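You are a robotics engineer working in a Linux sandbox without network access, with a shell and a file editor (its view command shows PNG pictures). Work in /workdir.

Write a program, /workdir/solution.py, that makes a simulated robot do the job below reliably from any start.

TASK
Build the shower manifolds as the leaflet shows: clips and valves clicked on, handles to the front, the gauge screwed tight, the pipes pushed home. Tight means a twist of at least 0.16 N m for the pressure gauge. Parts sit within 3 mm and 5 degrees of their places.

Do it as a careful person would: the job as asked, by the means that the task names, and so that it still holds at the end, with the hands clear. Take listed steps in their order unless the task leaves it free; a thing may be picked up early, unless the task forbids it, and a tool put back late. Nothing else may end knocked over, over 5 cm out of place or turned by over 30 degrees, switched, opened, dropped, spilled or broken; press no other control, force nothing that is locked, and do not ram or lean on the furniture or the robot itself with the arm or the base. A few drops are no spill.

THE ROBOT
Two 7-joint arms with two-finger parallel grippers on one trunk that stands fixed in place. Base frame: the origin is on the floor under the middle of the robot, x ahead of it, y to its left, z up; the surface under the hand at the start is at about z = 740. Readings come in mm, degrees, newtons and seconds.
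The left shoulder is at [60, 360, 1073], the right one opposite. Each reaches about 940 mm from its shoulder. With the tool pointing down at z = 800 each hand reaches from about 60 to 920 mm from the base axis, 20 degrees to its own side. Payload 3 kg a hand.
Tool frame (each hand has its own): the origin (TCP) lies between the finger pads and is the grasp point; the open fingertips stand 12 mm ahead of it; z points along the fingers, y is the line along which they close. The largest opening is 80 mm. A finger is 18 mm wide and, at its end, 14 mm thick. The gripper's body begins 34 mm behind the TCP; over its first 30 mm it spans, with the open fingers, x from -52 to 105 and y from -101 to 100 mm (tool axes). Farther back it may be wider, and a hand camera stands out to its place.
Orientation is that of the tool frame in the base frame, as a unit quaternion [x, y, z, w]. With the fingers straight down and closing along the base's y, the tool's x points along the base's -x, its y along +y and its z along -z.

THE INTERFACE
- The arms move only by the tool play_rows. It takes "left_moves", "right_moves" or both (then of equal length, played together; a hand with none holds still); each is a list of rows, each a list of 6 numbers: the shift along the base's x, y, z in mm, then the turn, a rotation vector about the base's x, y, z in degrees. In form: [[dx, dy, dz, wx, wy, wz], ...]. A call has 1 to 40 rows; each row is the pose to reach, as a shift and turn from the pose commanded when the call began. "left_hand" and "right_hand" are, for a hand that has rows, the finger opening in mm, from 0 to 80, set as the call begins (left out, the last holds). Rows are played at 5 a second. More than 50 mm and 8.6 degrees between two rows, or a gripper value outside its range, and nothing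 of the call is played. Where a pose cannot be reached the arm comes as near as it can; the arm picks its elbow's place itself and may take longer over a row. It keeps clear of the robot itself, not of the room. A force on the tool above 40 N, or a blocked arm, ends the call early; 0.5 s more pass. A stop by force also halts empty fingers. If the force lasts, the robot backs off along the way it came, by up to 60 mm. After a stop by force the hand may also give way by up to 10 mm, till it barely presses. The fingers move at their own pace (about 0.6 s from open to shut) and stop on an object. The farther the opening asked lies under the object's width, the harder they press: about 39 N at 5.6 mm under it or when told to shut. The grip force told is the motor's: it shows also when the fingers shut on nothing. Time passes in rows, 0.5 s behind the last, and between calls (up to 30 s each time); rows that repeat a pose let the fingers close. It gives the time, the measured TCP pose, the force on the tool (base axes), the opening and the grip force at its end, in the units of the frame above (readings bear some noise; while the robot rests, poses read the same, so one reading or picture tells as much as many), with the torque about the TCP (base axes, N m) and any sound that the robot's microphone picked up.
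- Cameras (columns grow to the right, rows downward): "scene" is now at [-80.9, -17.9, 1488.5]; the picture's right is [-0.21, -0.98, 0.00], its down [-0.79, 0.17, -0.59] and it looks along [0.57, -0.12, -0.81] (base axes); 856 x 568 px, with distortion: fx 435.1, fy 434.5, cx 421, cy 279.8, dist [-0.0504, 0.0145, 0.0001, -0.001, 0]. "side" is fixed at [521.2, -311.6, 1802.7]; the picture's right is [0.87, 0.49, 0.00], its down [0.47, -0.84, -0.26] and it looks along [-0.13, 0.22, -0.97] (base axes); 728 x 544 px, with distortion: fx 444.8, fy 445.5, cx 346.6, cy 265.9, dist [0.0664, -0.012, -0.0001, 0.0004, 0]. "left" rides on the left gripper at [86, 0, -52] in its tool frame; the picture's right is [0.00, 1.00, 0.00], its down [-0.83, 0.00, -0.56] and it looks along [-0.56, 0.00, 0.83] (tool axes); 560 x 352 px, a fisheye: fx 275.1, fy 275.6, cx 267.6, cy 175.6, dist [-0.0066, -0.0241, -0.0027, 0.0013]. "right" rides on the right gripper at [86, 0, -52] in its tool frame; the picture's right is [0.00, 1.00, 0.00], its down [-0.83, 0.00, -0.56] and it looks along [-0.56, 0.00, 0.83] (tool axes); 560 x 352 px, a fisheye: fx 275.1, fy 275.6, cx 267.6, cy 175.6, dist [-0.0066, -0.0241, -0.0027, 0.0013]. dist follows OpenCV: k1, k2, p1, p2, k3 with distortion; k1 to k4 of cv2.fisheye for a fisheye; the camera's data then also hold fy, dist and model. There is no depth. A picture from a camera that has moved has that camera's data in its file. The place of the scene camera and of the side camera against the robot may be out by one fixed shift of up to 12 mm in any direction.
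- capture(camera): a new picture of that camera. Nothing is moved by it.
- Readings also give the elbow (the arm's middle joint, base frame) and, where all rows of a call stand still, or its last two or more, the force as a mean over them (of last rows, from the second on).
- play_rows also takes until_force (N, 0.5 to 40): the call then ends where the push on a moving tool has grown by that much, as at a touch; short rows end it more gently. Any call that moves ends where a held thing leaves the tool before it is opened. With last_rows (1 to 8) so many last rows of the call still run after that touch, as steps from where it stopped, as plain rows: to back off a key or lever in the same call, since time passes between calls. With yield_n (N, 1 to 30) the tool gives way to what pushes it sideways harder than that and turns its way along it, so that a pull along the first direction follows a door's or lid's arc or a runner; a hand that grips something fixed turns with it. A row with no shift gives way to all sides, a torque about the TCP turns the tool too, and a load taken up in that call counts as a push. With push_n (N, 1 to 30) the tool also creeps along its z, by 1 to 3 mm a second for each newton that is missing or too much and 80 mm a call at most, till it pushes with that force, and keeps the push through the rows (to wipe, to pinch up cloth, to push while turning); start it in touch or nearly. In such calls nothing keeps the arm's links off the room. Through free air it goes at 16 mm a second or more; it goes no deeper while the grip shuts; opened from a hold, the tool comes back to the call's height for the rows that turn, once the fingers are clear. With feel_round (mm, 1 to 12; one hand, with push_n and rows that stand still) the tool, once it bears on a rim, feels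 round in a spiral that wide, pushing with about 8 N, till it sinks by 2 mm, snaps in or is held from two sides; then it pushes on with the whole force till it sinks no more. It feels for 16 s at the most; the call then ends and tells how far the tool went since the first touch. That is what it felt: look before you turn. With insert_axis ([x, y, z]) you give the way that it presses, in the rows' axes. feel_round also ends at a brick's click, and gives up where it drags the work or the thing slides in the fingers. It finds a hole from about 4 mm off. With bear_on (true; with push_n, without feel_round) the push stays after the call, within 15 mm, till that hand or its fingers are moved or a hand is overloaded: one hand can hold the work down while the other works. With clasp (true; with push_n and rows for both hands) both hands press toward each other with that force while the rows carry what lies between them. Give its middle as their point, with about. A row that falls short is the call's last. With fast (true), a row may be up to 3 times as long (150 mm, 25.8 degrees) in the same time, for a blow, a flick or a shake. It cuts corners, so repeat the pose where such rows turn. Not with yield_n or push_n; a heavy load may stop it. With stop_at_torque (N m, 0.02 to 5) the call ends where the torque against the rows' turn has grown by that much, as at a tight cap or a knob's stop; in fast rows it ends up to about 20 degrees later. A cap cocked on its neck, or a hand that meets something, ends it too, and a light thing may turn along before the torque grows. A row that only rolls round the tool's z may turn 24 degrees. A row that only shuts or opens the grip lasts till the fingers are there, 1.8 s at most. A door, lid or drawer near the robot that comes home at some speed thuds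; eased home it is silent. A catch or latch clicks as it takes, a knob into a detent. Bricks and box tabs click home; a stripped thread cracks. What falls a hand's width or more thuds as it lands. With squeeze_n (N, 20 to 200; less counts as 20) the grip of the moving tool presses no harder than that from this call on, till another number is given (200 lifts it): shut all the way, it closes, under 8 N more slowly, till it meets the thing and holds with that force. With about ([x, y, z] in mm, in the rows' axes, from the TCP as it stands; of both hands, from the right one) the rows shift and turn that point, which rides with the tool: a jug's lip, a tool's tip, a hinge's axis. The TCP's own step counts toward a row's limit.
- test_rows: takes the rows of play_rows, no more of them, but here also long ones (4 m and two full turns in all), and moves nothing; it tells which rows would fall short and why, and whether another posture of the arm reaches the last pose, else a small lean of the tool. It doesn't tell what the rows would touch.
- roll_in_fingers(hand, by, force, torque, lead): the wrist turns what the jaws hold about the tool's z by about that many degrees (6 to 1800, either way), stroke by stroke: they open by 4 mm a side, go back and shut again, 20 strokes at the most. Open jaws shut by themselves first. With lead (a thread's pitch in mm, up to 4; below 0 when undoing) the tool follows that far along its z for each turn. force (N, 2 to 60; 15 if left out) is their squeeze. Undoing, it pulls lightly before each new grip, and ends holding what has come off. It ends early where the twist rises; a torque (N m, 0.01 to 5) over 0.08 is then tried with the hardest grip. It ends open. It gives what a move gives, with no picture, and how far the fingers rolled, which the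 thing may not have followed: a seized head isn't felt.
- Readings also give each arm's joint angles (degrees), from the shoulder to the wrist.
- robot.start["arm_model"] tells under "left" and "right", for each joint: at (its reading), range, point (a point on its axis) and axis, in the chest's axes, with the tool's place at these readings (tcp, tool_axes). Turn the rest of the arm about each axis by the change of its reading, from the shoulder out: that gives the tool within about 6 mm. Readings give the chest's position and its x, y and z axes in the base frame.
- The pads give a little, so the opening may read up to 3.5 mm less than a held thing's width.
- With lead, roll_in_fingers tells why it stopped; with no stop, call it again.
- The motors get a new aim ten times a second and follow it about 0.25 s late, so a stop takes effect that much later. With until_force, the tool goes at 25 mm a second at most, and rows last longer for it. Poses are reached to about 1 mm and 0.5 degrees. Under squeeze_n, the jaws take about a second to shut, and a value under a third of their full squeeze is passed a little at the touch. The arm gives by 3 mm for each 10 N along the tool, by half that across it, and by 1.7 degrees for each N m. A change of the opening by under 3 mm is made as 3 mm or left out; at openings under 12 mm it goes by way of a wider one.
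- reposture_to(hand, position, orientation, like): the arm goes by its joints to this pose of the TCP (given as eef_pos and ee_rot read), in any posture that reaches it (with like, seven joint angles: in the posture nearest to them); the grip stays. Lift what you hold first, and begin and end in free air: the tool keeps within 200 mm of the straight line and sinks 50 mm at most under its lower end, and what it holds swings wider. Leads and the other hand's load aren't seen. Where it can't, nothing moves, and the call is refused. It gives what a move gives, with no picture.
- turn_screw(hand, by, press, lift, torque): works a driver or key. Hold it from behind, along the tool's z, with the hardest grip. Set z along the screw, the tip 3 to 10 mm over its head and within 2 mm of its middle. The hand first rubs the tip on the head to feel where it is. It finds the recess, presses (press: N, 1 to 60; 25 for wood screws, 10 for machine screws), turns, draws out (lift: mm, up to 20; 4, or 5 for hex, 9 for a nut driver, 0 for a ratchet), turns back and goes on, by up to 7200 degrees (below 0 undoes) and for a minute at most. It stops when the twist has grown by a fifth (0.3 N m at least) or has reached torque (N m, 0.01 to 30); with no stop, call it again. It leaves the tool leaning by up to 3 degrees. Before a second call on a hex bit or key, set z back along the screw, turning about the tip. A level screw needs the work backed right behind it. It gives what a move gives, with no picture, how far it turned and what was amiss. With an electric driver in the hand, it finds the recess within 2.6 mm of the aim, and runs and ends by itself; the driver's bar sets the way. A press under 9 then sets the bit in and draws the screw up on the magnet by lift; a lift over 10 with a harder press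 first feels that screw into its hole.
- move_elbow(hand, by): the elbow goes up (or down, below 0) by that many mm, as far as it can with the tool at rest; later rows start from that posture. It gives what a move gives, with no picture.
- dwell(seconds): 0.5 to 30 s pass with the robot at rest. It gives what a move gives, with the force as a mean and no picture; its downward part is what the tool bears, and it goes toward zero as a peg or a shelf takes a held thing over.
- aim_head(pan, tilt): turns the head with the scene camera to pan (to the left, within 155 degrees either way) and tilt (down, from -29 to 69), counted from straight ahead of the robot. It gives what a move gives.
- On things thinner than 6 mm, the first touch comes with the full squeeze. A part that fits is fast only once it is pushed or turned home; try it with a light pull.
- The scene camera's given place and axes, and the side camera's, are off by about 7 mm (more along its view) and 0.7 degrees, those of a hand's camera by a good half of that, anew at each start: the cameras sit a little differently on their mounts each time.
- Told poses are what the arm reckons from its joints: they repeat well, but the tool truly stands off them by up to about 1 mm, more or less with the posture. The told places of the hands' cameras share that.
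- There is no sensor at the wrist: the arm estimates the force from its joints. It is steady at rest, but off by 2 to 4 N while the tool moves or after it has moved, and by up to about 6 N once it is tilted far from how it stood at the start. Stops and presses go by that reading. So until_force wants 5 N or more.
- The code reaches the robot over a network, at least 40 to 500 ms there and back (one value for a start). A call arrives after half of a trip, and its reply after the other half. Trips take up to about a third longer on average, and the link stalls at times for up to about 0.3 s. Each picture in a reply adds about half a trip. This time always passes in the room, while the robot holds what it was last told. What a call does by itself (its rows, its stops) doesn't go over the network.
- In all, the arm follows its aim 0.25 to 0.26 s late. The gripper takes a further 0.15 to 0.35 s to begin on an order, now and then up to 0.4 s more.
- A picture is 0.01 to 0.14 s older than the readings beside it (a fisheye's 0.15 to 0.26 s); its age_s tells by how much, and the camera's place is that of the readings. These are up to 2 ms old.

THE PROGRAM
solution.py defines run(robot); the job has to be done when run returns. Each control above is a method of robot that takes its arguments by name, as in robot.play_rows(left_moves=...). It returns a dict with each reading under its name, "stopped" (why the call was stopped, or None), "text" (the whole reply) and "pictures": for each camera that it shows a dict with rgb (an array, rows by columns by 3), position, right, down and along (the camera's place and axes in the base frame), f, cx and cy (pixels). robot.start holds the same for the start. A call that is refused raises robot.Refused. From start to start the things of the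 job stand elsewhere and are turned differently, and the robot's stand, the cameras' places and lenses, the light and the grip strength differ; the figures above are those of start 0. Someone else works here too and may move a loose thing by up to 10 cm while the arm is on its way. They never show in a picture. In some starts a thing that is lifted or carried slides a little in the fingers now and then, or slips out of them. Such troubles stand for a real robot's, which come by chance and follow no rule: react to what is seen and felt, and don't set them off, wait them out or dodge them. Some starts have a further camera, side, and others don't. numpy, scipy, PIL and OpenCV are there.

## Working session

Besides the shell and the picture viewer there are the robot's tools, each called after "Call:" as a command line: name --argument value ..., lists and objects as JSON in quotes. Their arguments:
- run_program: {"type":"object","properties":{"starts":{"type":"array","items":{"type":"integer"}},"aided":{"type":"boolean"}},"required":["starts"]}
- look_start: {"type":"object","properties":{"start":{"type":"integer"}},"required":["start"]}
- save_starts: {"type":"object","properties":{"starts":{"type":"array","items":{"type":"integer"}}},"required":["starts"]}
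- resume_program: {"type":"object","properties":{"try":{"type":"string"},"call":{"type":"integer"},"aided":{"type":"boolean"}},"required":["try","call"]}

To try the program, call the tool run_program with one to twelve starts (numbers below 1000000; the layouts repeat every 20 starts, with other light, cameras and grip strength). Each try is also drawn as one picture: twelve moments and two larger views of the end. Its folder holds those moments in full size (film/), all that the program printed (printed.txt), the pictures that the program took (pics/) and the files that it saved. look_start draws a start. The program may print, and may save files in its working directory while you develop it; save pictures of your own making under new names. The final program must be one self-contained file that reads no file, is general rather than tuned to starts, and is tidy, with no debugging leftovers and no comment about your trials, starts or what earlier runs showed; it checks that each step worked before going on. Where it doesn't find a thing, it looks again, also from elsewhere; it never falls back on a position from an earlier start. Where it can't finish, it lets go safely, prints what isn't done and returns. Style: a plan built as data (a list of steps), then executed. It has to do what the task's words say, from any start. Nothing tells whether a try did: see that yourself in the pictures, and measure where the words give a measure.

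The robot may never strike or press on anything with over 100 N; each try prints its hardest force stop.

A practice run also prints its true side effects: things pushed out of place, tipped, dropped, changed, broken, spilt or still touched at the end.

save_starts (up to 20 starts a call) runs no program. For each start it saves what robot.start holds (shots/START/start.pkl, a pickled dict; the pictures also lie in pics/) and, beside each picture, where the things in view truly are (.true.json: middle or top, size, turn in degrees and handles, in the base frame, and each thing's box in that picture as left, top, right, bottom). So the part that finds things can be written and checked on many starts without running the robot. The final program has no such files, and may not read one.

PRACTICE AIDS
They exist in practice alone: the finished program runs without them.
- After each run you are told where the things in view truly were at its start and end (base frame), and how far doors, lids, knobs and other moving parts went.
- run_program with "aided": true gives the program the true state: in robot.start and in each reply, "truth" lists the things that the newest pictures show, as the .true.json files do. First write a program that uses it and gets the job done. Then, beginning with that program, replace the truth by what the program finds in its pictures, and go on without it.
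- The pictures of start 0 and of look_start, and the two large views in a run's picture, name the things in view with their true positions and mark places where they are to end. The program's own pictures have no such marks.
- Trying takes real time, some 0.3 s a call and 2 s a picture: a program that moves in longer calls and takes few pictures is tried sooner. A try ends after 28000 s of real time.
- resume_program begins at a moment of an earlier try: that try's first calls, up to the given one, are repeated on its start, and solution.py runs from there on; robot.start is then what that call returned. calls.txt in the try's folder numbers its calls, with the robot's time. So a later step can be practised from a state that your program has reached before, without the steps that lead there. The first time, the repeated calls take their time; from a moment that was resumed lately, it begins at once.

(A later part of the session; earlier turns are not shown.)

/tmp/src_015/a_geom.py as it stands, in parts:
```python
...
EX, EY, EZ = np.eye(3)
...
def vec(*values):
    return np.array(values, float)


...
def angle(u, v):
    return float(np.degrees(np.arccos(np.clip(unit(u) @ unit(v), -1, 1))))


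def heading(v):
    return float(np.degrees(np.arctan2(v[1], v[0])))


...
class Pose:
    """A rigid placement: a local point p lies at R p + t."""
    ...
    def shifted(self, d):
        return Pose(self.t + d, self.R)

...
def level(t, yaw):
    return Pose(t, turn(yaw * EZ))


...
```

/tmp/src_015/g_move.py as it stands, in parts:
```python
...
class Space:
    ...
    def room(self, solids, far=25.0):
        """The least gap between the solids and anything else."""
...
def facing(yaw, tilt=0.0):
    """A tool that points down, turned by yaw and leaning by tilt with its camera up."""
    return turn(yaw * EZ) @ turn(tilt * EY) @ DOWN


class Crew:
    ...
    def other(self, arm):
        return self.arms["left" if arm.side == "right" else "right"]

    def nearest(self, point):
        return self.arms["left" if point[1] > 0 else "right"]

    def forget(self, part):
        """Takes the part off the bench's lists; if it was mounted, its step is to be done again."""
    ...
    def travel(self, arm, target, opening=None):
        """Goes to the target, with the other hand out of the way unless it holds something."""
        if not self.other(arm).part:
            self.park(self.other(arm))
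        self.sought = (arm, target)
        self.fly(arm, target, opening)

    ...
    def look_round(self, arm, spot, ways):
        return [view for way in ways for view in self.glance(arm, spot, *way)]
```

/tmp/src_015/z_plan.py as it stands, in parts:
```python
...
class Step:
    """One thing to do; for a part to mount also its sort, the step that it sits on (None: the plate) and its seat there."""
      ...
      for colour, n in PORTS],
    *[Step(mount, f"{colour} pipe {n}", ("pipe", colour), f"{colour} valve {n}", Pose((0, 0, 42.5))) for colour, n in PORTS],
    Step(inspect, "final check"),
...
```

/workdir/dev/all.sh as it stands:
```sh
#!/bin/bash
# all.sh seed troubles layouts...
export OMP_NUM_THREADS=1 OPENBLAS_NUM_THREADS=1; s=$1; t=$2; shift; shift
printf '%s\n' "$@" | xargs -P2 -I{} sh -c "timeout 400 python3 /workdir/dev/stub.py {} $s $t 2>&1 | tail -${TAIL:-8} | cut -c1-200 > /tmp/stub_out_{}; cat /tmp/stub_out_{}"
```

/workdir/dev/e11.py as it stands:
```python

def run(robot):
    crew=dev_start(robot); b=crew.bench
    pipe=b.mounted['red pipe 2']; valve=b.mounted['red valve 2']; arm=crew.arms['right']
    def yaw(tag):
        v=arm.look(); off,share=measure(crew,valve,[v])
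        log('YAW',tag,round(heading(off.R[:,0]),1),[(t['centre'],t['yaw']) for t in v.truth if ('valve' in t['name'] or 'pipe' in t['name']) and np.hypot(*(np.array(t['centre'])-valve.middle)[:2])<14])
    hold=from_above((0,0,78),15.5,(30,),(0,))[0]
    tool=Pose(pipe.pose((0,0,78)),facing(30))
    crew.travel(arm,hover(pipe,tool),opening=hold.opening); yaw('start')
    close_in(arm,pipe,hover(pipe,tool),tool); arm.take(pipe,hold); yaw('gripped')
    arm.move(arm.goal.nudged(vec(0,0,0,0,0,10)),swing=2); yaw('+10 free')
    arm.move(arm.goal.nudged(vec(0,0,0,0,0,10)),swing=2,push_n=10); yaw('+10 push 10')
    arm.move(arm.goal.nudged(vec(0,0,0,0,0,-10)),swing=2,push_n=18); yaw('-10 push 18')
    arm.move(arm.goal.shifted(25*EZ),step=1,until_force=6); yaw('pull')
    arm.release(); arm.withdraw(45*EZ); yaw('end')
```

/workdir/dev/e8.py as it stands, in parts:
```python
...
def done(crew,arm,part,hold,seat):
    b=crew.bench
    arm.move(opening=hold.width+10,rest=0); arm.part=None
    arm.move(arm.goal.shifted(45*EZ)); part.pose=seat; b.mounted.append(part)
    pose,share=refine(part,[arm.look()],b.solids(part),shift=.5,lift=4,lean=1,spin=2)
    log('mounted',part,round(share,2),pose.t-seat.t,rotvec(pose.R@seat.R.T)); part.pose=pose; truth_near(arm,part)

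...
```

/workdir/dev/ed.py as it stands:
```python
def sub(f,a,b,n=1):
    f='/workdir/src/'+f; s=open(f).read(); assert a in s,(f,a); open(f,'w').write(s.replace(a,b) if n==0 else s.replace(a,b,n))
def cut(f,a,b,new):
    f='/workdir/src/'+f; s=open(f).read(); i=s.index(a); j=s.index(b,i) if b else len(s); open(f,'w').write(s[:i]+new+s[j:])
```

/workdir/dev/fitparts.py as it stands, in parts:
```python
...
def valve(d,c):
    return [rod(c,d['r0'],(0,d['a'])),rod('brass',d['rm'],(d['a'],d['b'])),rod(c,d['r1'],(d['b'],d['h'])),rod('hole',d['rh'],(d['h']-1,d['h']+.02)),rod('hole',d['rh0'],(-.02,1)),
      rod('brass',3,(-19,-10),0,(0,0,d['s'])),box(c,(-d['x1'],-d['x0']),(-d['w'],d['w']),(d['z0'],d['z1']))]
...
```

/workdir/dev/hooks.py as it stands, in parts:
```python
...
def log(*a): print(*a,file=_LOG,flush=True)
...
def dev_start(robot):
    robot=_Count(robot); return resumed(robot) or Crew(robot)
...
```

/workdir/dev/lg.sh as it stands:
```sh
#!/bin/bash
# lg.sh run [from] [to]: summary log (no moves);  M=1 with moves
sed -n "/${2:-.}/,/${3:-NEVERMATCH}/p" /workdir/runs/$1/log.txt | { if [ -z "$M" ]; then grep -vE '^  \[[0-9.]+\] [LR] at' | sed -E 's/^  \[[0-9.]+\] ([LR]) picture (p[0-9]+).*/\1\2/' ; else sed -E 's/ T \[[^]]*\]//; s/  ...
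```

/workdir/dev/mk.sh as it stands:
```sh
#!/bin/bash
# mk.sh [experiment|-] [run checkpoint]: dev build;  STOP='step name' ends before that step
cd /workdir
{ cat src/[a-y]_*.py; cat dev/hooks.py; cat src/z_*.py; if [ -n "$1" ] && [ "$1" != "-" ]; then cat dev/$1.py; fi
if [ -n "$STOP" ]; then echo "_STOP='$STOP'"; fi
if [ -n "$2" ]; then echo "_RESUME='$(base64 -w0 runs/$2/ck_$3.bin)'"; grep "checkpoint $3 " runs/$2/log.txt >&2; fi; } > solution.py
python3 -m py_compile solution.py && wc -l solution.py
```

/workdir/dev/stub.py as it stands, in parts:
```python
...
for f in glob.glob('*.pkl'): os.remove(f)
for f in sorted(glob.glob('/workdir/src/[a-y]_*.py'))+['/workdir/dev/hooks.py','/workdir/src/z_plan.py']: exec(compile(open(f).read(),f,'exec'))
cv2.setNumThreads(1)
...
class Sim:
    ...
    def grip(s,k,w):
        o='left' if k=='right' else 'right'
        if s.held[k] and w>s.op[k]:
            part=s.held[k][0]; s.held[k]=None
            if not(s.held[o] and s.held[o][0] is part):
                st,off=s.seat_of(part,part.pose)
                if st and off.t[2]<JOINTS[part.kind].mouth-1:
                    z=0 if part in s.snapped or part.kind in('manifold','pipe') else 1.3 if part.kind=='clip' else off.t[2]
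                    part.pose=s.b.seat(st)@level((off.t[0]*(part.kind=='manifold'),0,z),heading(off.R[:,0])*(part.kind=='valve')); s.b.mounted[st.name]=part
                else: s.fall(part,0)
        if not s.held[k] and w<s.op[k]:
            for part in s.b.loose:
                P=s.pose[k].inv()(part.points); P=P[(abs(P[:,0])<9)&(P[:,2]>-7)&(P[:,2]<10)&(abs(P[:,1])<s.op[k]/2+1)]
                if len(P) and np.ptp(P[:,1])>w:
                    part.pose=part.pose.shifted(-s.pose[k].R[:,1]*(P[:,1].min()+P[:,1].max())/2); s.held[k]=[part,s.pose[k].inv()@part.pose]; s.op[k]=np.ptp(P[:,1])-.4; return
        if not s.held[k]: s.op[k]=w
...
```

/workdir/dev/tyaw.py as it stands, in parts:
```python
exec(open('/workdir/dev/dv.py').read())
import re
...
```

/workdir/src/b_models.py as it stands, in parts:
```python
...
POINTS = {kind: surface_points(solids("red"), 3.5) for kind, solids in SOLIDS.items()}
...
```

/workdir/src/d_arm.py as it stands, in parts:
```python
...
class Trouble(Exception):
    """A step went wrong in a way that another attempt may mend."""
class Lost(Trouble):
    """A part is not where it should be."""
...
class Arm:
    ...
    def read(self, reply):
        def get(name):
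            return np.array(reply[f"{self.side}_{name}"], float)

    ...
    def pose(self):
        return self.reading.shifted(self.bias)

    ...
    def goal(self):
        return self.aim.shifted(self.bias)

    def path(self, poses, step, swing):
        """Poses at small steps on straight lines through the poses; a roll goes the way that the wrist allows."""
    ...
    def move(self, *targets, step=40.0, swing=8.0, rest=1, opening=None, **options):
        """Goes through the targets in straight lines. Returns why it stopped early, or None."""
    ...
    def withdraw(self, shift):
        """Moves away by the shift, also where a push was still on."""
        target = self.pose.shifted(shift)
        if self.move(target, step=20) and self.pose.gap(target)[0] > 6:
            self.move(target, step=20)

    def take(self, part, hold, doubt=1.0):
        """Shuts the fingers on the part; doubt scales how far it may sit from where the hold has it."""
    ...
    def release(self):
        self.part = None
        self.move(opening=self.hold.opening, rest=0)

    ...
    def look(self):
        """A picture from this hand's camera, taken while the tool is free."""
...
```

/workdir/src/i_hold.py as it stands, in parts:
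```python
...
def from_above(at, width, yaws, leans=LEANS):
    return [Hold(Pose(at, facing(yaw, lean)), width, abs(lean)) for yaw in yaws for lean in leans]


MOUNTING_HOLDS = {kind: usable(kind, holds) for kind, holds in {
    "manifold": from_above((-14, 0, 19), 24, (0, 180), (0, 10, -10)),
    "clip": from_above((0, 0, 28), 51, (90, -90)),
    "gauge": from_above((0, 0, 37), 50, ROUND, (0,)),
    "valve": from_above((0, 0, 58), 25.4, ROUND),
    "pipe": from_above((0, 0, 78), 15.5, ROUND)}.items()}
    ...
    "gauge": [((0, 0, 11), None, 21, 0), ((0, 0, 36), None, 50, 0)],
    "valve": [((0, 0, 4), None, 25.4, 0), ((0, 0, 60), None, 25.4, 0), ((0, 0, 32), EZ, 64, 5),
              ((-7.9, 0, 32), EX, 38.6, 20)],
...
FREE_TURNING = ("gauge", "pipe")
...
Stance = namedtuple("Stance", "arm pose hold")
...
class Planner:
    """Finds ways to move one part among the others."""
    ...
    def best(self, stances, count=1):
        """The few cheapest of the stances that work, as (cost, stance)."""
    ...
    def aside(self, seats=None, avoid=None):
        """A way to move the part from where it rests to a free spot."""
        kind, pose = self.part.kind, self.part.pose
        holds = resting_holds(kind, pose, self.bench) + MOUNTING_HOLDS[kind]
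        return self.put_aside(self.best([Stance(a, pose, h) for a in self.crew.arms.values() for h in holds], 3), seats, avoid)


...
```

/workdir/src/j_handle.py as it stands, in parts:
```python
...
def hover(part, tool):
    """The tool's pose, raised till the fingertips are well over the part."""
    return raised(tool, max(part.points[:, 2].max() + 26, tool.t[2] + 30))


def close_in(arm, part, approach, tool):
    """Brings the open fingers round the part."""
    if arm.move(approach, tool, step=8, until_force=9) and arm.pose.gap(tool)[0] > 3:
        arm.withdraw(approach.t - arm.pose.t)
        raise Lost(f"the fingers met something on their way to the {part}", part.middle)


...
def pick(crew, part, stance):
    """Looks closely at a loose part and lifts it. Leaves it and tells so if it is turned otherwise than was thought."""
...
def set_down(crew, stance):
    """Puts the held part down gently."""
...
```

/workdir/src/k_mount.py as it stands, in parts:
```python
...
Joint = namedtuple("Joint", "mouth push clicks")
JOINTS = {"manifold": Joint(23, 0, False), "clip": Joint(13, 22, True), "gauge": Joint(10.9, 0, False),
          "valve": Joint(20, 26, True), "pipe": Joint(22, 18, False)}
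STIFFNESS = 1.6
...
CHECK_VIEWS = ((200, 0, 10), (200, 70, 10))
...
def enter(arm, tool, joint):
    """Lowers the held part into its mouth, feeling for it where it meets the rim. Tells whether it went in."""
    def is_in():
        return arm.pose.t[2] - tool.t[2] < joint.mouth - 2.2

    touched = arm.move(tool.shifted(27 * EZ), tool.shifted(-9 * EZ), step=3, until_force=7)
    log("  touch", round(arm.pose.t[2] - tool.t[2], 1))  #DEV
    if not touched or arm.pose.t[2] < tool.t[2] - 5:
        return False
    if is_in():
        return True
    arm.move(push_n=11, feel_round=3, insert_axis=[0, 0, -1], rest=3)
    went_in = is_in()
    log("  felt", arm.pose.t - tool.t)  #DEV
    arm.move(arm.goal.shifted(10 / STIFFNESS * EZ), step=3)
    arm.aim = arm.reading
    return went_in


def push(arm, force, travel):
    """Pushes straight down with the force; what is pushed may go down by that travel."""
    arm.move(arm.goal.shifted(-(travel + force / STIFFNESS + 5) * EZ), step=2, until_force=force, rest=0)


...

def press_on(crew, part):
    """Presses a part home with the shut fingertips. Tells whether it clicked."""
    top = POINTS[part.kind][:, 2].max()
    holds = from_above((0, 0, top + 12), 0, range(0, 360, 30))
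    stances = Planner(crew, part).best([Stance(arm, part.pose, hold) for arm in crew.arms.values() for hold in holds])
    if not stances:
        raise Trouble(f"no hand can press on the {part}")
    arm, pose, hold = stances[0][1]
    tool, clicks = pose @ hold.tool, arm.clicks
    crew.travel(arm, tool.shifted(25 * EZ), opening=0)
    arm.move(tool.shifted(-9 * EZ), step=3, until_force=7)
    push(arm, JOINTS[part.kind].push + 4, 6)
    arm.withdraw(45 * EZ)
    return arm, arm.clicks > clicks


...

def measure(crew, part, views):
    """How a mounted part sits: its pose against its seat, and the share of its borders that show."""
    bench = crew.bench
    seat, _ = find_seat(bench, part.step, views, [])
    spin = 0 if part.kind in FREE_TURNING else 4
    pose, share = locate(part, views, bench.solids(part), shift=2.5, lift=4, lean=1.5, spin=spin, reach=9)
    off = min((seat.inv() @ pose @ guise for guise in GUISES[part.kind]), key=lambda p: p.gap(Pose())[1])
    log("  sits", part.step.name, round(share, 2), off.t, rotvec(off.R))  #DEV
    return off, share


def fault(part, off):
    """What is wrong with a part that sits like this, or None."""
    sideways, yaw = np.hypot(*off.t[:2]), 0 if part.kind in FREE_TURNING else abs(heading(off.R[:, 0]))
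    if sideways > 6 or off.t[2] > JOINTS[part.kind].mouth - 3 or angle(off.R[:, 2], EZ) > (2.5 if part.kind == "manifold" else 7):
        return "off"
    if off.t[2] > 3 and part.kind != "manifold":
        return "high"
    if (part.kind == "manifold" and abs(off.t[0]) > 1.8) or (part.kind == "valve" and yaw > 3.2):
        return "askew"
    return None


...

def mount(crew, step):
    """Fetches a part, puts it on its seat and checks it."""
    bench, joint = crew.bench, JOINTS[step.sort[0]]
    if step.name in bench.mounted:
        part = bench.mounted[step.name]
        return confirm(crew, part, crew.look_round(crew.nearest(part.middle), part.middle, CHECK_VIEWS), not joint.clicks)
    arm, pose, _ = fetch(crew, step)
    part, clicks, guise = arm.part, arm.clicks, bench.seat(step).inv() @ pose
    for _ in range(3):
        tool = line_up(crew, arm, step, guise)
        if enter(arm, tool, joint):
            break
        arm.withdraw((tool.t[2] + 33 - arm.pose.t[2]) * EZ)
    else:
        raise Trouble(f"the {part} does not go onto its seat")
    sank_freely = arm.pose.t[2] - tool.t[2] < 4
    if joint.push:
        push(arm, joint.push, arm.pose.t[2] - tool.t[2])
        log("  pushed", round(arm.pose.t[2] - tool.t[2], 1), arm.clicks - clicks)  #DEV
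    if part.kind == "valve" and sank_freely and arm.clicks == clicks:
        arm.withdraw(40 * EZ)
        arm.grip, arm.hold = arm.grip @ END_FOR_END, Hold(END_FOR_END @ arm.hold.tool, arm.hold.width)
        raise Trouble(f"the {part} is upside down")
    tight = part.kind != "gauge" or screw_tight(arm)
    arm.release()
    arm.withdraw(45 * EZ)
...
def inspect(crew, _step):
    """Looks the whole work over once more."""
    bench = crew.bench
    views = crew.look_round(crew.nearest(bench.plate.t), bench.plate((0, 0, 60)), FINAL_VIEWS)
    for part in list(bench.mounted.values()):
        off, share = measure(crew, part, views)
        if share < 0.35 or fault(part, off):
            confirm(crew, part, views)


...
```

Call:
resume_program --try "017_start47" --call 398 --aided true

```text
start 47: the program crashed; ended at 852 s after 3 calls; force stops 0; side effects: none; picture: runs/018_start47/film.png
truly, at the start (base frame, mm): hot manifold middle [445.0, 280.0, 785.0], turned 0.0 degrees; red pipe tail middle [534.0, -383.0, 797.0], turned -89.0 degrees; red pipe tail middle [535.0, -458.0, 797.0], turned -89.0 degrees; cold manifold middle [445.0, 199.0, 785.0], turned 0.0 degrees; blue pipe tail middle [459.0, -384.0, 797.0], turned -89.0 degrees; blue pipe tail middle [460.0, -459.0, 797.0], turned -89.0 degrees; blue pipe tail middle [461.0, -534.0, 797.0], turned -89.0 degrees; red push-fit valve middle [376.0, -386.0, 784.0], turned -89.0 degrees; red push-fit valve middle [386.0, -487.0, 764.0], turned 86.0 degrees; blue push-fit valve middle [325.0, -411.0, 763.0], turned -57.0 degrees; blue push-fit valve middle [297.0, -462.0, 784.0], turned -89.0 degrees; blue push-fit valve middle [299.0, -537.0, 784.0], turned -89.0 degrees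; saddle clip middle [350.0, 132.0, 760.0], turned -113.0 degrees; saddle clip middle [426.0, 117.0, 760.0], turned -10.0 degrees; saddle clip middle [489.0, 140.0, 760.0], turned -173.0 degrees; saddle clip middle [571.0, 122.0, 767.0], turned -90.0 degrees
truly, at the end (base frame, mm): hot manifold middle [505.0, -91.0, 784.0], turned -90.0 degrees; red pipe tail middle [505.0, -57.0, 876.0], turned -89.0 degrees; red pipe tail middle [505.0, -113.0, 876.0], turned -90.0 degrees; cold manifold middle [395.0, -90.0, 784.0], turned -90.0 degrees; blue pipe tail middle [459.0, -384.0, 797.0], turned -89.0 degrees; blue pipe tail middle [460.0, -459.0, 797.0], turned -89.0 degrees; blue pipe tail middle [461.0, -534.0, 797.0], turned -89.0 degrees; red push-fit valve middle [497.0, -56.0, 821.0], turned -91.0 degrees; red push-fit valve middle [497.0, -112.0, 821.0], turned -93.0 degrees; blue push-fit valve middle [388.0, -166.0, 821.0], turned -89.0 degrees; blue push-fit valve middle [388.0, -111.0, 821.0], turned -90.0 degrees; blue push-fit valve middle [388.0, -56.0, 821.0], turned -90.0 degrees; saddle clip middle [395.0, -18.0, 777.0], turned 90.0 degrees; saddle clip middle [395.0, -202.0, 777.0], turned 89.0 degrees; saddle clip middle [505.0, -18.0, 777.0], turned 90.0 degrees; saddle clip middle [505.0, -202.0, 777.0], turned 90.0 degrees
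Traceback (most recent call last):
  File "solution.py", line 2207, in run
    crew.travel(arm,hover(pipe,tool),opening=hold.opening); yaw('start')
                                                            ~~~^^^^^^^^^
  File "solution.py", line 2204, in yaw
    log('YAW',tag,round(heading(off.R[:,0]),1),[(t['centre'],t['yaw']) for t in v.truth if ('valve' in t['name'] or 'pipe' in t['name']) and np.hypot(*(np.array(t['centre'])-valve.middle)[:2])<14])
                                                                                ^^^^^^^
AttributeError: 'View' object has no attribute 'truth'
```

```bash
cd /workdir && sed -i 's/for t in v.truth/for t in arm.truth/' dev/e11.py && dev/mk.sh e11 017_start47 18
```

```text
2214 solution.py== checkpoint 18 call 398 picture 86 real 1260 cpu 31
```

Call:
resume_program --try "017_start47" --call 398 --aided true

```text
start 47: the program ran to its end; ended at 876 s after 17 calls; force stops 0; side effects: none; picture: runs/019_start47/film.png
truly, at the start (base frame, mm): hot manifold middle [445.0, 280.0, 785.0], turned 0.0 degrees; red pipe tail middle [534.0, -383.0, 797.0], turned -89.0 degrees; red pipe tail middle [535.0, -458.0, 797.0], turned -89.0 degrees; cold manifold middle [445.0, 199.0, 785.0], turned 0.0 degrees; blue pipe tail middle [459.0, -384.0, 797.0], turned -89.0 degrees; blue pipe tail middle [460.0, -459.0, 797.0], turned -89.0 degrees; blue pipe tail middle [461.0, -534.0, 797.0], turned -89.0 degrees; red push-fit valve middle [376.0, -386.0, 784.0], turned -89.0 degrees; red push-fit valve middle [386.0, -487.0, 764.0], turned 86.0 degrees; blue push-fit valve middle [325.0, -411.0, 763.0], turned -57.0 degrees; blue push-fit valve middle [297.0, -462.0, 784.0], turned -89.0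 degrees; blue push-fit valve middle [299.0, -537.0, 784.0], turned -89.0 degrees; saddle clip middle [350.0, 132.0, 760.0], turned -113.0 degrees; saddle clip middle [426.0, 117.0, 760.0], turned -10.0 degrees; saddle clip middle [489.0, 140.0, 760.0], turned -173.0 degrees; saddle clip middle [571.0, 122.0, 767.0], turned -90.0 degrees
truly, at the end (base frame, mm): hot manifold middle [505.0, -91.0, 784.0], turned -90.0 degrees; red pipe tail middle [505.0, -57.0, 876.0], turned -89.0 degrees; red pipe tail middle [505.0, -112.0, 876.0], turned -80.0 degrees; cold manifold middle [395.0, -90.0, 784.0], turned -90.0 degrees; blue pipe tail middle [459.0, -384.0, 797.0], turned -89.0 degrees; blue pipe tail middle [460.0, -459.0, 797.0], turned -89.0 degrees; blue pipe tail middle [461.0, -534.0, 797.0], turned -89.0 degrees; red push-fit valve middle [497.0, -56.0, 821.0], turned -91.0 degrees; red push-fit valve middle [497.0, -111.0, 821.0], turned -92.0 degrees; blue push-fit valve middle [388.0, -166.0, 821.0], turned -89.0 degrees; blue push-fit valve middle [388.0, -111.0, 821.0], turned -90.0 degrees; blue push-fit valve middle [388.0, -56.0, 821.0], turned -90.0 degrees; saddle clip middle [395.0, -18.0, 777.0], turned 90.0 degrees; saddle clip middle [395.0, -202.0, 777.0], turned 89.0 degrees; saddle clip middle [505.0, -18.0, 777.0], turned 90.0 degrees; saddle clip middle [505.0, -202.0, 777.0], turned 90.0 degrees
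```

```bash
cd /workdir; M=1 W=250 dev/lg.sh 019_start47 | grep -v "picture\| base\| sits" | cut -c1-250
```

```text
 [851.5] R at [505.1 -112.5 946.6] ypr [0 0.2 30.4] err [0.2 0 0.2] F [0.6 -1.4 -0.7] op 28.2 g 0.1 q [35 4 -6 134 1 42 -2] {'right_hand': 28.5} 
YAW start -1.9 [([505.0, -113.0, 876.0], -90.0), ([497.0, -112.0, 821.0], -93.0)]
 [854.9] R at [505.2 -112.7 908.3] ypr [-0.2 -0.2 29.9] err [0.3 -0.2 0] F [1.3 0.3 -1.3] op 28.2 g 0.0 q [35 8 -6 135 1 36 -1] {'until_force': 9} 
 [856.4] R at [505.2 -112.7 908.4] ypr [-0.2 -0.2 29.9] err [0.3 -0.2 0.1] F [1.2 0.3 -1.2] op 15.2 g 33.7 q [35 8 -6 135 1 36 -1] {'right_hand': 0.0} 
YAW gripped -2.0 [([505.0, -112.0, 876.0], -90.0), ([497.0, -112.0, 821.0], -93.0)]
 [859.1] R at [505.1 -112.5 908.3] ypr [-0.2 -0.4 39.8] err [0 0 0.2] F [0 -1.1 -1.1] op 15.2 g 33.8 q [34 8 -5 135 1 36 -11] 
YAW +10 free -2.7 [([505.0, -112.0, 876.0], -80.0), ([497.0, -112.0, 821.0], -93.0)]
 [861.8] R at [505.6 -111.8 907.7] ypr [0.1 -0.4 49.8] err [0.7 0.8 -0.4] F [0.2 -1.4 9.7] op 15.2 g 33.7 q [33 8 -4 135 1 36 -21] {'push_n': 10} 
YAW +10 push 10 -2.0 [([505.0, -112.0, 876.0], -70.0), ([497.0, -111.0, 821.0], -92.0)]
 [864.6] R at [506 -111.5 907.7] ypr [0 -0.7 39.9] err [0.1 0.4 0] F [-1.6 -2.8 16.7] op 15.2 g 34.0 q [34 8 -5 135 1 36 -11] {'push_n': 18} 
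YAW -10 push 18 -2.6 [([505.0, -111.0, 876.0], -80.0), ([497.0, -111.0, 821.0], -92.0)]
 [871.3] R at [505.3 -112.2 923.7] ypr [-0.1 -0.6 39.8] err [-0.6 -0.6 -9.1] F [-0.4 -0.6 -1.7] op 15.2 g 34.0 q [34 6 -5 135 0 38 -11] {'until_force': 6} 
YAW pull -2.6 [([505.0, -112.0, 892.0], -80.0), ([497.0, -111.0, 821.0], -92.0)]
 [873.4] R at [505.4 -112.2 923.8] ypr [0.1 -0.1 39.8] err [0.1 0.1 -0.3] F [-0.9 -0.9 -1.3] op 28.2 g 0.1 q [34 6 -4 135 1 39 -11] {'right_hand': 28.5} 
 [875.0] R at [504.9 -112.9 969] ypr [0.1 0.1 39.8] err [-0.5 -0.7 0.2] F [-0.4 -1.9 -0.1] op 28.2 g 0.1 q [34 1 -4 133 0 46 -11] 
YAW end -1.5 [([505.0, -112.0, 876.0], -80.0), ([497.0, -111.0, 821.0], -92.0)]
```

```bash
cd /workdir && cat > dev/e12.py <<'EOF'

def run(robot):
    crew=dev_start(robot); b=crew.bench
    pipe=b.mounted['red pipe 2']; valve=b.mounted['red valve 2']; arm=crew.arms['right']
    def show(tag):
        v=arm.look(); log('NOW',tag,[(t['centre'],t['yaw']) for t in arm.truth if ('valve' in t['name'] or 'pipe' in t['name']) and np.hypot(*(np.array(t['centre'])-valve.middle)[:2])<14])
    tool=Pose(pipe.pose((0,0,102)),facing(30))
    crew.travel(arm,tool.shifted(25*EZ),opening=0)
    arm.move(tool.shifted(-9*EZ),step=3,until_force=7); show('touch')
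    for f in (20,30): arm.move(push_n=f,rest=20); show(f)
    arm.move(arm.goal.shifted(25*EZ),step=3); arm.aim=arm.reading
    arm.move(tool.shifted(-9*EZ),step=3,until_force=7); push(arm,38,5); show(38)
    arm.withdraw(45*EZ); show('end')
EOF
dev/mk.sh e12 017_start47 18; python3 -c "
from PIL import Image
im=Image.open('/workdir/runs/017_start23/film.png'); print(im.size); W,H=im.size; im.crop((0,int(H*0.52),W,H)).save('/workdir/v/a.png')"
```

```text
2211 solution.py
(1280, 1000)== checkpoint 18 call 398 picture 86 real 1260 cpu 31
```

Call:
resume_program --try "017_start47" --call 398 --aided true

```text
start 47: the program ran to its end; ended at 877 s after 14 calls; force stops 0; side effects: none; picture: runs/020_start47/film.png
truly, at the start (base frame, mm): hot manifold middle [445.0, 280.0, 785.0], turned 0.0 degrees; red pipe tail middle [534.0, -383.0, 797.0], turned -89.0 degrees; red pipe tail middle [535.0, -458.0, 797.0], turned -89.0 degrees; cold manifold middle [445.0, 199.0, 785.0], turned 0.0 degrees; blue pipe tail middle [459.0, -384.0, 797.0], turned -89.0 degrees; blue pipe tail middle [460.0, -459.0, 797.0], turned -89.0 degrees; blue pipe tail middle [461.0, -534.0, 797.0], turned -89.0 degrees; red push-fit valve middle [376.0, -386.0, 784.0], turned -89.0 degrees; red push-fit valve middle [386.0, -487.0, 764.0], turned 86.0 degrees; blue push-fit valve middle [325.0, -411.0, 763.0], turned -57.0 degrees; blue push-fit valve middle [297.0, -462.0, 784.0], turned -89.0 degrees; blue push-fit valve middle [299.0, -537.0, 784.0], turned -89.0 degrees; saddle clip middle [350.0, 132.0, 760.0], turned -113.0 degrees; saddle clip middle [426.0, 117.0, 760.0], turned -10.0 degrees; saddle clip middle [489.0, 140.0, 760.0], turned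 -173.0 degrees; saddle clip middle [571.0, 122.0, 767.0], turned -90.0 degrees
truly, at the end (base frame, mm): hot manifold middle [505.0, -90.0, 784.0], turned -90.0 degrees; red pipe tail middle [505.0, -57.0, 876.0], turned -89.0 degrees; red pipe tail middle [506.0, -111.0, 876.0], turned -90.0 degrees; cold manifold middle [395.0, -90.0, 784.0], turned -90.0 degrees; blue pipe tail middle [459.0, -384.0, 797.0], turned -89.0 degrees; blue pipe tail middle [460.0, -459.0, 797.0], turned -89.0 degrees; blue pipe tail middle [461.0, -534.0, 797.0], turned -89.0 degrees; red push-fit valve middle [497.0, -56.0, 821.0], turned -91.0 degrees; red push-fit valve middle [497.0, -111.0, 821.0], turned -93.0 degrees; blue push-fit valve middle [388.0, -166.0, 821.0], turned -89.0 degrees; blue push-fit valve middle [388.0, -111.0, 821.0], turned -90.0 degrees; blue push-fit valve middle [388.0, -56.0, 821.0], turned -90.0 degrees; saddle clip middle [395.0, -18.0, 777.0], turned 90.0 degrees; saddle clip middle [395.0, -202.0, 777.0], turned 89.0 degrees; saddle clip middle [505.0, -18.0, 777.0], turned 90.0 degrees; saddle clip middle [505.0, -202.0, 777.0], turned 90.0 degrees
```

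```bash
cd /workdir && M=1 W=250 dev/lg.sh 020_start47 | grep -v "picture\| base\| sits" | cut -c1-250
```

```text
 [851.5] R at [505 -112.7 957.7] ypr [0 0.1 30.4] err [0.1 -0.2 0.4] F [0.5 -0.8 -0.2] op 0.0 g 25.0 q [36 3 -6 134 0 44 -2] {'right_hand': 0.0} 
 [854.7] R at [505.4 -112.7 932] ypr [0 0.2 30.4] err [0.5 -0.2 8.7] F [0.4 0.5 -0.2] op 0.0 g 24.8 q [35 5 -6 134 1 40 -2] {'until_force': 7} stopped in row 12 (right hand): FORCE 
NOW touch [([506.0, -113.0, 876.0], -90.0), ([497.0, -111.0, 821.0], -93.0)]
 [860.3] R at [506.4 -111.5 931.9] ypr [0 -0.2 30.4] err [1.2 1.3 0] F [-2.3 0.1 19.4] op 0.0 g 25.3 q [35 6 -6 134 1 40 -2] {'push_n': 20} 
NOW 20 [([506.0, -112.0, 876.0], -90.0), ([497.0, -111.0, 821.0], -93.0)]
 [865.9] R at [507.2 -110.8 931.8] ypr [0 -0.2 30.4] err [0.7 0.8 0.2] F [-3.6 -1.7 29.6] op 0.0 g 25.3 q [35 6 -6 134 1 40 -2] {'push_n': 30} 
NOW 30 [([507.0, -111.0, 876.0], -90.0), ([498.0, -111.0, 821.0], -93.0)]
 [869.3] R at [504.7 -112.8 942.4] ypr [0 0.1 30.4] err [-2.4 -2.1 -14.4] F [0.9 -1.1 -0.5] op 0.0 g 25.1 q [35 4 -6 134 1 42 -2] 
 [871.4] R at [505.3 -112.4 931.8] ypr [-0.2 -0.1 30] err [0.3 0.1 8.6] F [0.7 -0.7 -0.1] op 0.0 g 25.0 q [35 5 -6 135 0 40 -1] {'until_force': 7} stopped in row 7 (right hand): FORCE 
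 [874.4] R at [508.7 -111 932] ypr [0 -0.7 30] err [3.4 1.4 33.9] F [-0.4 -1.1 1.9] op 0.0 g 25.3 q [35 6 -5 134 0 40 -1] {'until_force': 38} stopped in row 11 (right hand): FORCE 
NOW 38 [([506.0, -111.0, 876.0], -90.0), ([497.0, -111.0, 821.0], -93.0)]
 [876.6] R at [508.4 -111.1 976.9] ypr [0 -0.7 29.9] err [-0.2 -0.1 -0.1] F [0 -1.9 0] op 0.0 g 24.9 q [34 1 -5 132 0 46 -1] 
NOW end [([506.0, -111.0, 876.0], -90.0), ([497.0, -111.0, 821.0], -93.0)]
```

View /workdir/v/a.png

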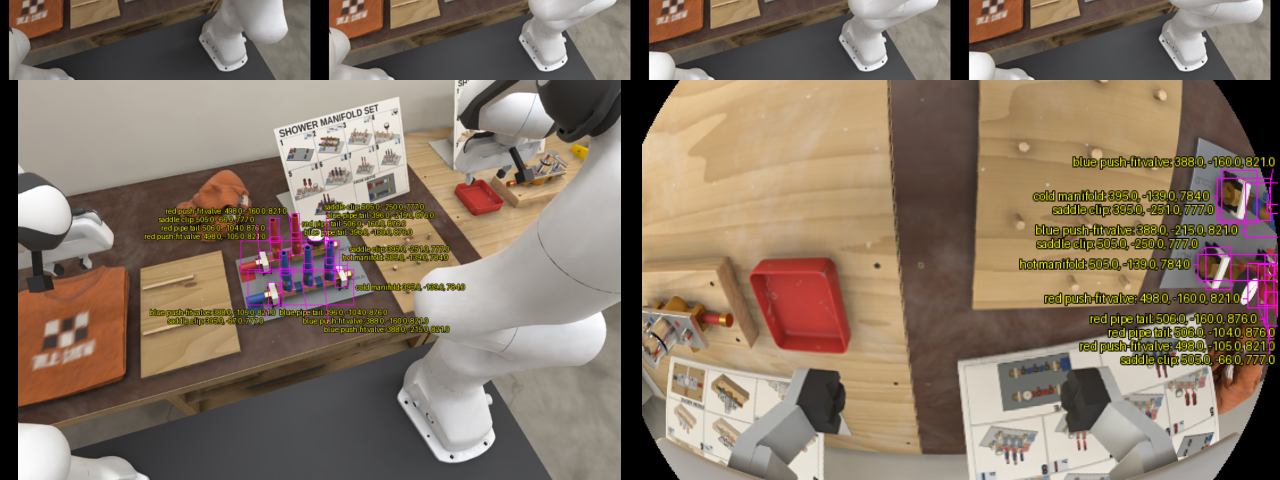

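```bash
cd /workdir && M=1 W=210 dev/lg.sh 017_start28 '## hot manifold' '## cold manifold' | grep -v "^== check" | cut -c1-210 | head -32;  dev/lg.sh 017_start28 '## cold right clip' '## hot right' | cut -c1-170; grep "  found" runs/017_start28/log.txt | grep clip
```

```text
## hot manifold
 way mount red manifold 7 left left [490.9 432.7 774.4] [555.1 42.1 760.8] None
 [81.4] L at [477.6 432.4 836.5] ypr [-0.3 0 1.1] err [0.7 0 0.5] F [0.1 1.4 0.2] op 37.4 g 0.0 q [-3 8 -6 152 3 20 -11] {'left_hand': 37.0} 
 [81.4] L picture p020
 pick red manifold 0.69 [-0.2 -0.1 -0.3] [-0.1 0 0] hold [-14 0 19] [0 180 0] 0
 [85.0] L at [477.1 432.2 781.6] ypr [0.2 -0.6 1.1] err [0.4 0 0.5] F [0 0.7 0.6] op 37.4 g 0.1 q [-4 18 -4 151 6 11 -12] {'until_force': 9} 
 [86.3] L at [477 432.2 781.7] ypr [0.2 -0.6 1.1] err [0.3 0 0.6] F [0.2 0.6 0.6] op 23.8 g 35.0 q [-4 18 -4 151 6 11 -12] {'left_hand': 0.0} 
 [87.7] L at [476.9 432 813.9] ypr [0.2 -0.6 1.1] err [0 0 0] F [0.3 0.8 -1.2] op 0.0 g 23.9 q [-3 12 -6 152 4 16 -11] SLIP stopped in row 4 (left hand): the held thing left the tool; the commanded pose is now 
!! TROUBLE hot manifold the red manifold slipped out of the fingers
 [90.0] L at [440.5 432.1 970.9] ypr [0 11.9 0] err [0 0.1 0.3] F [0.4 0.1 -0.9] op 79.6 g 0.0 q [-3 -13 -7 147 -4 58 -7] {'left_hand': 80.0} 
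 [90.0] L picture p021
 [92.8] L at [476.1 433 973.6] ypr [8.5 20.9 -44.4] err [0 0.2 -0.3] F [-1.1 1.3 -0.5] op 79.6 g 0.0 q [1 -5 -4 139 -19 63 -37] {'left_hand': 80.0} 
 [92.8] L picture p022
 [95.7] L at [477.3 471.8 960] ypr [7.6 7.6 -89.7] err [0.4 0.5 -0.1] F [0.4 0.7 -0.7] op 79.6 g 0.1 q [1 -11 -14 149 -19 41 -88] {'left_hand': 80.0} 
 [95.7] L picture p023
 found red manifold [494.2 432.3 774.2] [0 0 1] 0.81
## hot manifold
 way mount red manifold 33 left left [494.2 432.3 774.2] [555.1 42.1 760.8] None
 [102.2] L at [480 431.5 835.6] ypr [0.2 0.2 1] err [-0.2 -0.6 -0.2] F [-0.9 0.3 -0.4] op 36.7 g 0.1 q [-3 8 -6 151 2 21 -10] {'left_hand': 37.0} 
 [102.2] L picture p024
 pick red manifold 0.78 [0.2 0 -0.1] [0 -0.1 0] hold [-14 0 19] [0 180 0] 0
 [105.8] L at [480.6 432.4 781.3] ypr [-0.2 -0.3 1] err [0.2 0.4 0.3] F [-0.8 0.3 1] op 36.7 g 0.0 q [-5 18 -3 150 6 12 -14] {'until_force': 9} 
 [107.1] L at [480.6 432.4 781.4] ypr [-0.2 -0.3 1] err [0.2 0.4 0.4] F [-0.7 0.3 1.1] op 23.8 g 34.7 q [-5 18 -3 150 6 12 -14] {'left_hand': 0.0} 
 [108.6] L at [480.4 432.6 812.7] ypr [-0.2 -0.3 1.1] err [0 0.6 -0.3] F [-0.1 0.9 -6.2] op 23.8 g 35.1 q [-4 12 -5 151 5 16 -12] 
 [113.1] L at [555.5 56.1 813.5] ypr [-0.1 0.1 -89.7] err [0.4 0.1 0.7] F [0.5 0.2 -5.2] op 23.8 g 35.3 q [16 30 15 119 -14 32 -48] 
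 [113.1] L picture p025
 grip 0.84 [-0.6 0 2] [0 -1.1 -0.1]
 loose 0.83 [-1.1 0 2] [0.1 -1.6 0]
 base 0.95 238 [-0.1 -0.1 -0.7 -0.1]
 [116.9] L at [555 56 783.4] ypr [0.5 0.5 -90.2] err [0 0 11] F [-1.3 0.5 -4.7] op 23.8 g 34.8 q [18 34 13 118 -17 29 -47] {'until_force': 7} stopped in row 13 (left hand): FORCE 
 touch 2.0
 [118.2] L at [555.2 55.8 783.7] ypr [0.9 0.8 -90.2] err [0.2 -0.2 0.3] F [-1 -0.3 -1.4] op 36.7 g 0.1 q [18 34 13 118 -17 30 -46] {'left_hand': 37.0} 
## cold right clip
 way mount clip 37 right right [359.3 272.1 770.5] [445.3 -50.2 761.6] None
Rp039  pick clip 0.05 [-0.1 1.2 0] [0 0 1.6] hold [0 0 28] [127.3 -127.3 0] 0
!! TROUBLE cold right clip the clip is not where it was
Lp040 Lp041 Lp042  found clip [426 312.4 770.4] [0 0 1] 0.76
== checkpoint 8 call 155 picture 42 real 273 cpu 20
## cold right clip
 way mount clip 7 left left [426 312.4 770.4] [445.3 -50.2 761.6] None
Lp043  pick clip 0.93 [0.1 0 -0.5] [0.1 0.1 0.8] hold [0 0 28] [127.3 127.3 0] 0
Lp044  grip 0.98 [0.2 0 -0.3] [0 0.1 0.2]
 loose 0.98 [0.3 0 -0.4] [0 0.2 0.3]
 base 0.87 230 [0 0.1 -0.2 0]
 touch 4.7
 pushed 0.0 1
Lp045  base 0.88 192 [-0.2 0.4 -0.3 -0.1]
 sits cold right clip 0.81 [-0.1 -0.7 -0.7] [-0.4 -0.1 0.5]
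== checkpoint 9 call 169 picture 45 real 303 cpu 21
## hot right clip
  found clip [517.9 294.9 760.1] [0. 1. 0.] 0.88
  found clip [599.1 277.4 770.5] [ 0. -0.  1.] 0.82
  found clip [439.1 273.9 770.6] [-0. -0.  1.] 0.77
  found clip [359.3 272.1 770.5] [-0. -0.  1.] 0.73
  found clip [426.  312.4 770.4] [0. 0. 1.] 0.76
```

```bash
cd /workdir && cat > /tmp/p6.py <<'EOF'
import sys; sys.path.insert(0,'/workdir/dev')
from ed import *
sub('i_hold.py','"valve": [((0, 0, 4), None, 25.4, 0), ((0, 0, 60), None, 25.4, 0),','"valve": [((0, 0, 2), None, 25.4, 0), ((0, 0, 61), None, 25.4, 0),')
sub('k_mount.py','"pipe": Joint(22, 18, False)','"pipe": Joint(22, 15, False)')
sub('k_mount.py','''    went_in = is_in()
    log("  felt", arm.pose.t - tool.t)  #DEV
    arm.move(arm.goal.shifted(10 / STIFFNESS * EZ), step=3)
    arm.aim = arm.reading
    return went_in
''','''    went_in, aside = is_in(), (arm.pose.t - tool.t) * vec(1, 1, 0)
    log("  felt", arm.pose.t - tool.t)  #DEV
    arm.move(arm.goal.shifted(10 / STIFFNESS * EZ), step=3)
    arm.aim = arm.reading
    if went_in:
        arm.move(Pose((*(tool.t + aside / 2)[:2], arm.pose.t[2]), tool.R))
    return went_in
''')
cut('k_mount.py','def press_on','def measure','''def stance_on(crew, part, holds):
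    """The best way for a hand to get at a mounted part in one of the holds, or None."""
    stances = Planner(crew, part).best([Stance(arm, part.pose, hold) for arm in crew.arms.values() for hold in holds])
    return stances[0][1] if stances else None


def press_on(crew, part):
    """Presses a part home with the shut fingertips. Gives the arm that did it."""
    stance = stance_on(crew, part, from_above((0, 0, POINTS[part.kind][:, 2].max() + 12), 0, range(0, 360, 30)))
    if stance is None:
        raise Trouble(f"no hand can press on the {part}")
    arm, tool = stance.arm, part.pose @ stance.hold.tool
    crew.travel(arm, tool.shifted(25 * EZ), opening=0)
    arm.move(tool.shifted(-9 * EZ), step=3, until_force=7)
    push(arm, JOINTS[part.kind].push + 4, 6)
    arm.withdraw(45 * EZ)
    return arm


def adjust(crew, part, pose):
    """Grips a mounted part and slides or turns it to the pose. Gives the arm that did it, or None if there is no room."""
    stance = stance_on(crew, part, from_above((-140, 0, 14), 21.8, (0, 180)) if part.kind == "manifold" else MOUNTING_HOLDS[part.kind])
    if stance is None:
        return None
    arm, _, hold = stance
    tool = part.pose @ hold.tool
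    crew.travel(arm, hover(part, tool), opening=hold.opening)
    arm.look()
    close_in(arm, part, hover(part, tool), tool)
    arm.take(part, hold)
    arm.move(pose @ hold.tool, step=1, swing=1.5, rest=2, until_force=18)
    arm.release()
    arm.withdraw(hover(part, tool).t - tool.t)
    part.pose = pose
    return arm


def take_off_pipe(crew, part):
    """Makes room about a mounted part: the nearest pipe is put by, and its step is to be done again."""
    pipes = [other for other in crew.bench.mounted.values() if other.kind == "pipe"]
    pipe = min(pipes, key=lambda other: np.linalg.norm(other.middle - part.middle), default=None)
    way = pipe and Planner(crew, pipe).aside()
    if not way:
        raise Trouble(f"no hand can set the {part} right")
    if pick(crew, pipe, way.start):
        set_down(crew, way.end)


''')
cut('k_mount.py','def fault(','def mount(','''def fault(part, off, slack=1.0):
    """What is wrong with a part that sits like this, or None."""
    sideways, yaw = np.hypot(*off.t[:2]), 0 if part.kind in FREE_TURNING else abs(heading(off.R[:, 0]))
    if sideways > 6 or off.t[2] > JOINTS[part.kind].mouth - 3 or angle(off.R[:, 2], EZ) > (2.5 if part.kind == "manifold" else 7):
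        return "off"
    if off.t[2] > 3 and part.kind != "manifold":
        return "high"
    if (part.kind == "manifold" and abs(off.t[0]) > 1.7 * slack) or (part.kind == "valve" and yaw > 2.7 * slack):
        return "askew"
    return None


def confirm(crew, part, views, home=True):
    """Checks in the views that the part sits in its place, and mends what it can."""
    bench, step = crew.bench, part.step
    for _ in range(6):
        off, share = measure(crew, part, views)
        if share < 0.5 or fault(part, off):
            views = crew.look_round(crew.nearest(part.middle), part.middle, CHECK_VIEWS) or views
            off, share = measure(crew, part, views)
        wrong, seat = fault(part, off), bench.seat(step)
        if share < 0.35 or wrong == "off" or (wrong and part.kind == "gauge"):
            crew.forget(part)
            raise Lost(f"the {step.name} does not sit in its place", seat.t)
        part.pose = seat @ level((off.t[0] * (part.kind == "manifold"), 0, 0), heading(off.R[:, 0]) * (part.kind == "valve"))
        if wrong == "high" or not home:
            views, home = [press_on(crew, part).look()], True
        elif wrong and (arm := adjust(crew, part, seat)):
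            views = [arm.look()]
        elif fault(part, off, slack=1.6):
            take_off_pipe(crew, part)
        else:
            return
    print(f"not sure: the {step.name} could not be set quite right")


''')
sub('k_mount.py','''        arm.withdraw((tool.t[2] + 33 - arm.pose.t[2]) * EZ)
''','''        arm.withdraw((tool.t[2] + 33 - arm.pose.t[2]) * EZ)
        base = bench.mounted.get(step.base)
        if base and fault(base, measure(crew, base, [arm.look()])[0], slack=0.8) == "askew":
            crew.done.discard(step.base)
            raise Trouble(f"the {step.base} has shifted")
''')
sub('k_mount.py','''    for part in list(bench.mounted.values()):
        off, share = measure(crew, part, views)
''','''    for part in (part for part in list(bench.mounted.values()) if part.step):
        off, share = measure(crew, part, views)
''')
sub('z_plan.py','''    *[Step(mount, f"{colour} pipe {n}"''','''    Step(inspect, "check before the pipes"),
    *[Step(mount, f"{colour} pipe {n}"''')
EOF
python3 /tmp/p6.py; grep -n "def seat" -A2 src/f_bench.py
```

```text
79:    def seat(self, step):
80-        return (self.mounted[step.base].pose if step.base else self.plate) @ step.seat
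81-
```

```bash
cd /workdir && cat > /tmp/p7.py <<'EOF'
import sys; sys.path.insert(0,'/workdir/dev')
from ed import *
sub('k_mount.py','''        if base and fault(base, measure(crew, base, [arm.look()])[0], slack=0.8) == "askew":
            crew.done.discard(step.base)
            raise Trouble(f"the {step.base} has shifted")
''','''        if part.kind == "pipe" and fault(base, measure(crew, base, [arm.look()])[0]) == "askew":
            crew.done.discard(step.base)
            raise Trouble(f"the {step.base} has turned")
''')
s=open('/workdir/dev/stub.py').read()
s=s.replace("s.b.mounted[st.name]=part\n","s.b.mounted[st.name]=part\n                    if st.name==os.environ.get('TWIST') and not hasattr(s,'tw'): s.tw=1; v=s.b.mounted[st.base]; v.pose=v.pose@level((0,0,0),-6)\n")
open('/workdir/dev/stub.py','w').write(s)
EOF
python3 /tmp/p7.py; TWIST='blue pipe 2' dev/all.sh 0 0 0 9;  W=120 ; sed -n '/## final check/,$p' /tmp/stub/0_0/log.txt | grep "##\|  way\|  pick\|!!\|sits blue valve 2" | cut -c1-120
```

```text
layout 0 seed 0: bad [] sim 773 calls 338 real 50 aside 1 meet 1 felt 0 repost 0
layout 9 seed 0: bad [] sim 756 calls 326 real 58 aside 1 meet 1 felt 0 repost 1
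## final check
  sits blue valve 2 0.99 [0.1 0.  0.1] [-0.  -0.1 -5.6]
  sits blue valve 2 0.99 [0.1 0.  0.1] [-0.  -0.1 -5.6]
  sits blue valve 2 1.0 [-0.   0.1 -0.1] [ 0.  -0.  -5.6]
  pick blue pipe 1.0 [-0.  -0.1  0. ] [ 0. -0.  0.] hold [ 0.  0. 78.] [ 46.6 173.9   0. ] 0
  sits blue valve 2 0.93 [ 0.   0.1 -0.1] [-0.  -0.  -5.9]
  sits blue valve 2 1.0 [ 0.   0.1 -0. ] [ 0.1 -0.1 -5.8]
  sits blue valve 2 1.0 [-0. -0.  0.] [ 0.   0.  -4.6]
  sits blue valve 2 1.0 [ 0.   0.1 -0.1] [ 0.1 -0.1 -4.5]
  sits blue valve 2 1.0 [ 0.   0.1 -0.1] [ 0.   0.  -2.3]
## blue pipe 2
  way mount blue pipe 1 left left [394.4 131.1 797.1] [ 404.6 -116.7  830.6] None
  pick blue pipe 1.0 [ 0. -0. -0.] [-0. -0.  0.] hold [ 0.  0. 78.] [ 46.6 173.9   0. ] 0
## clearing the hands
```

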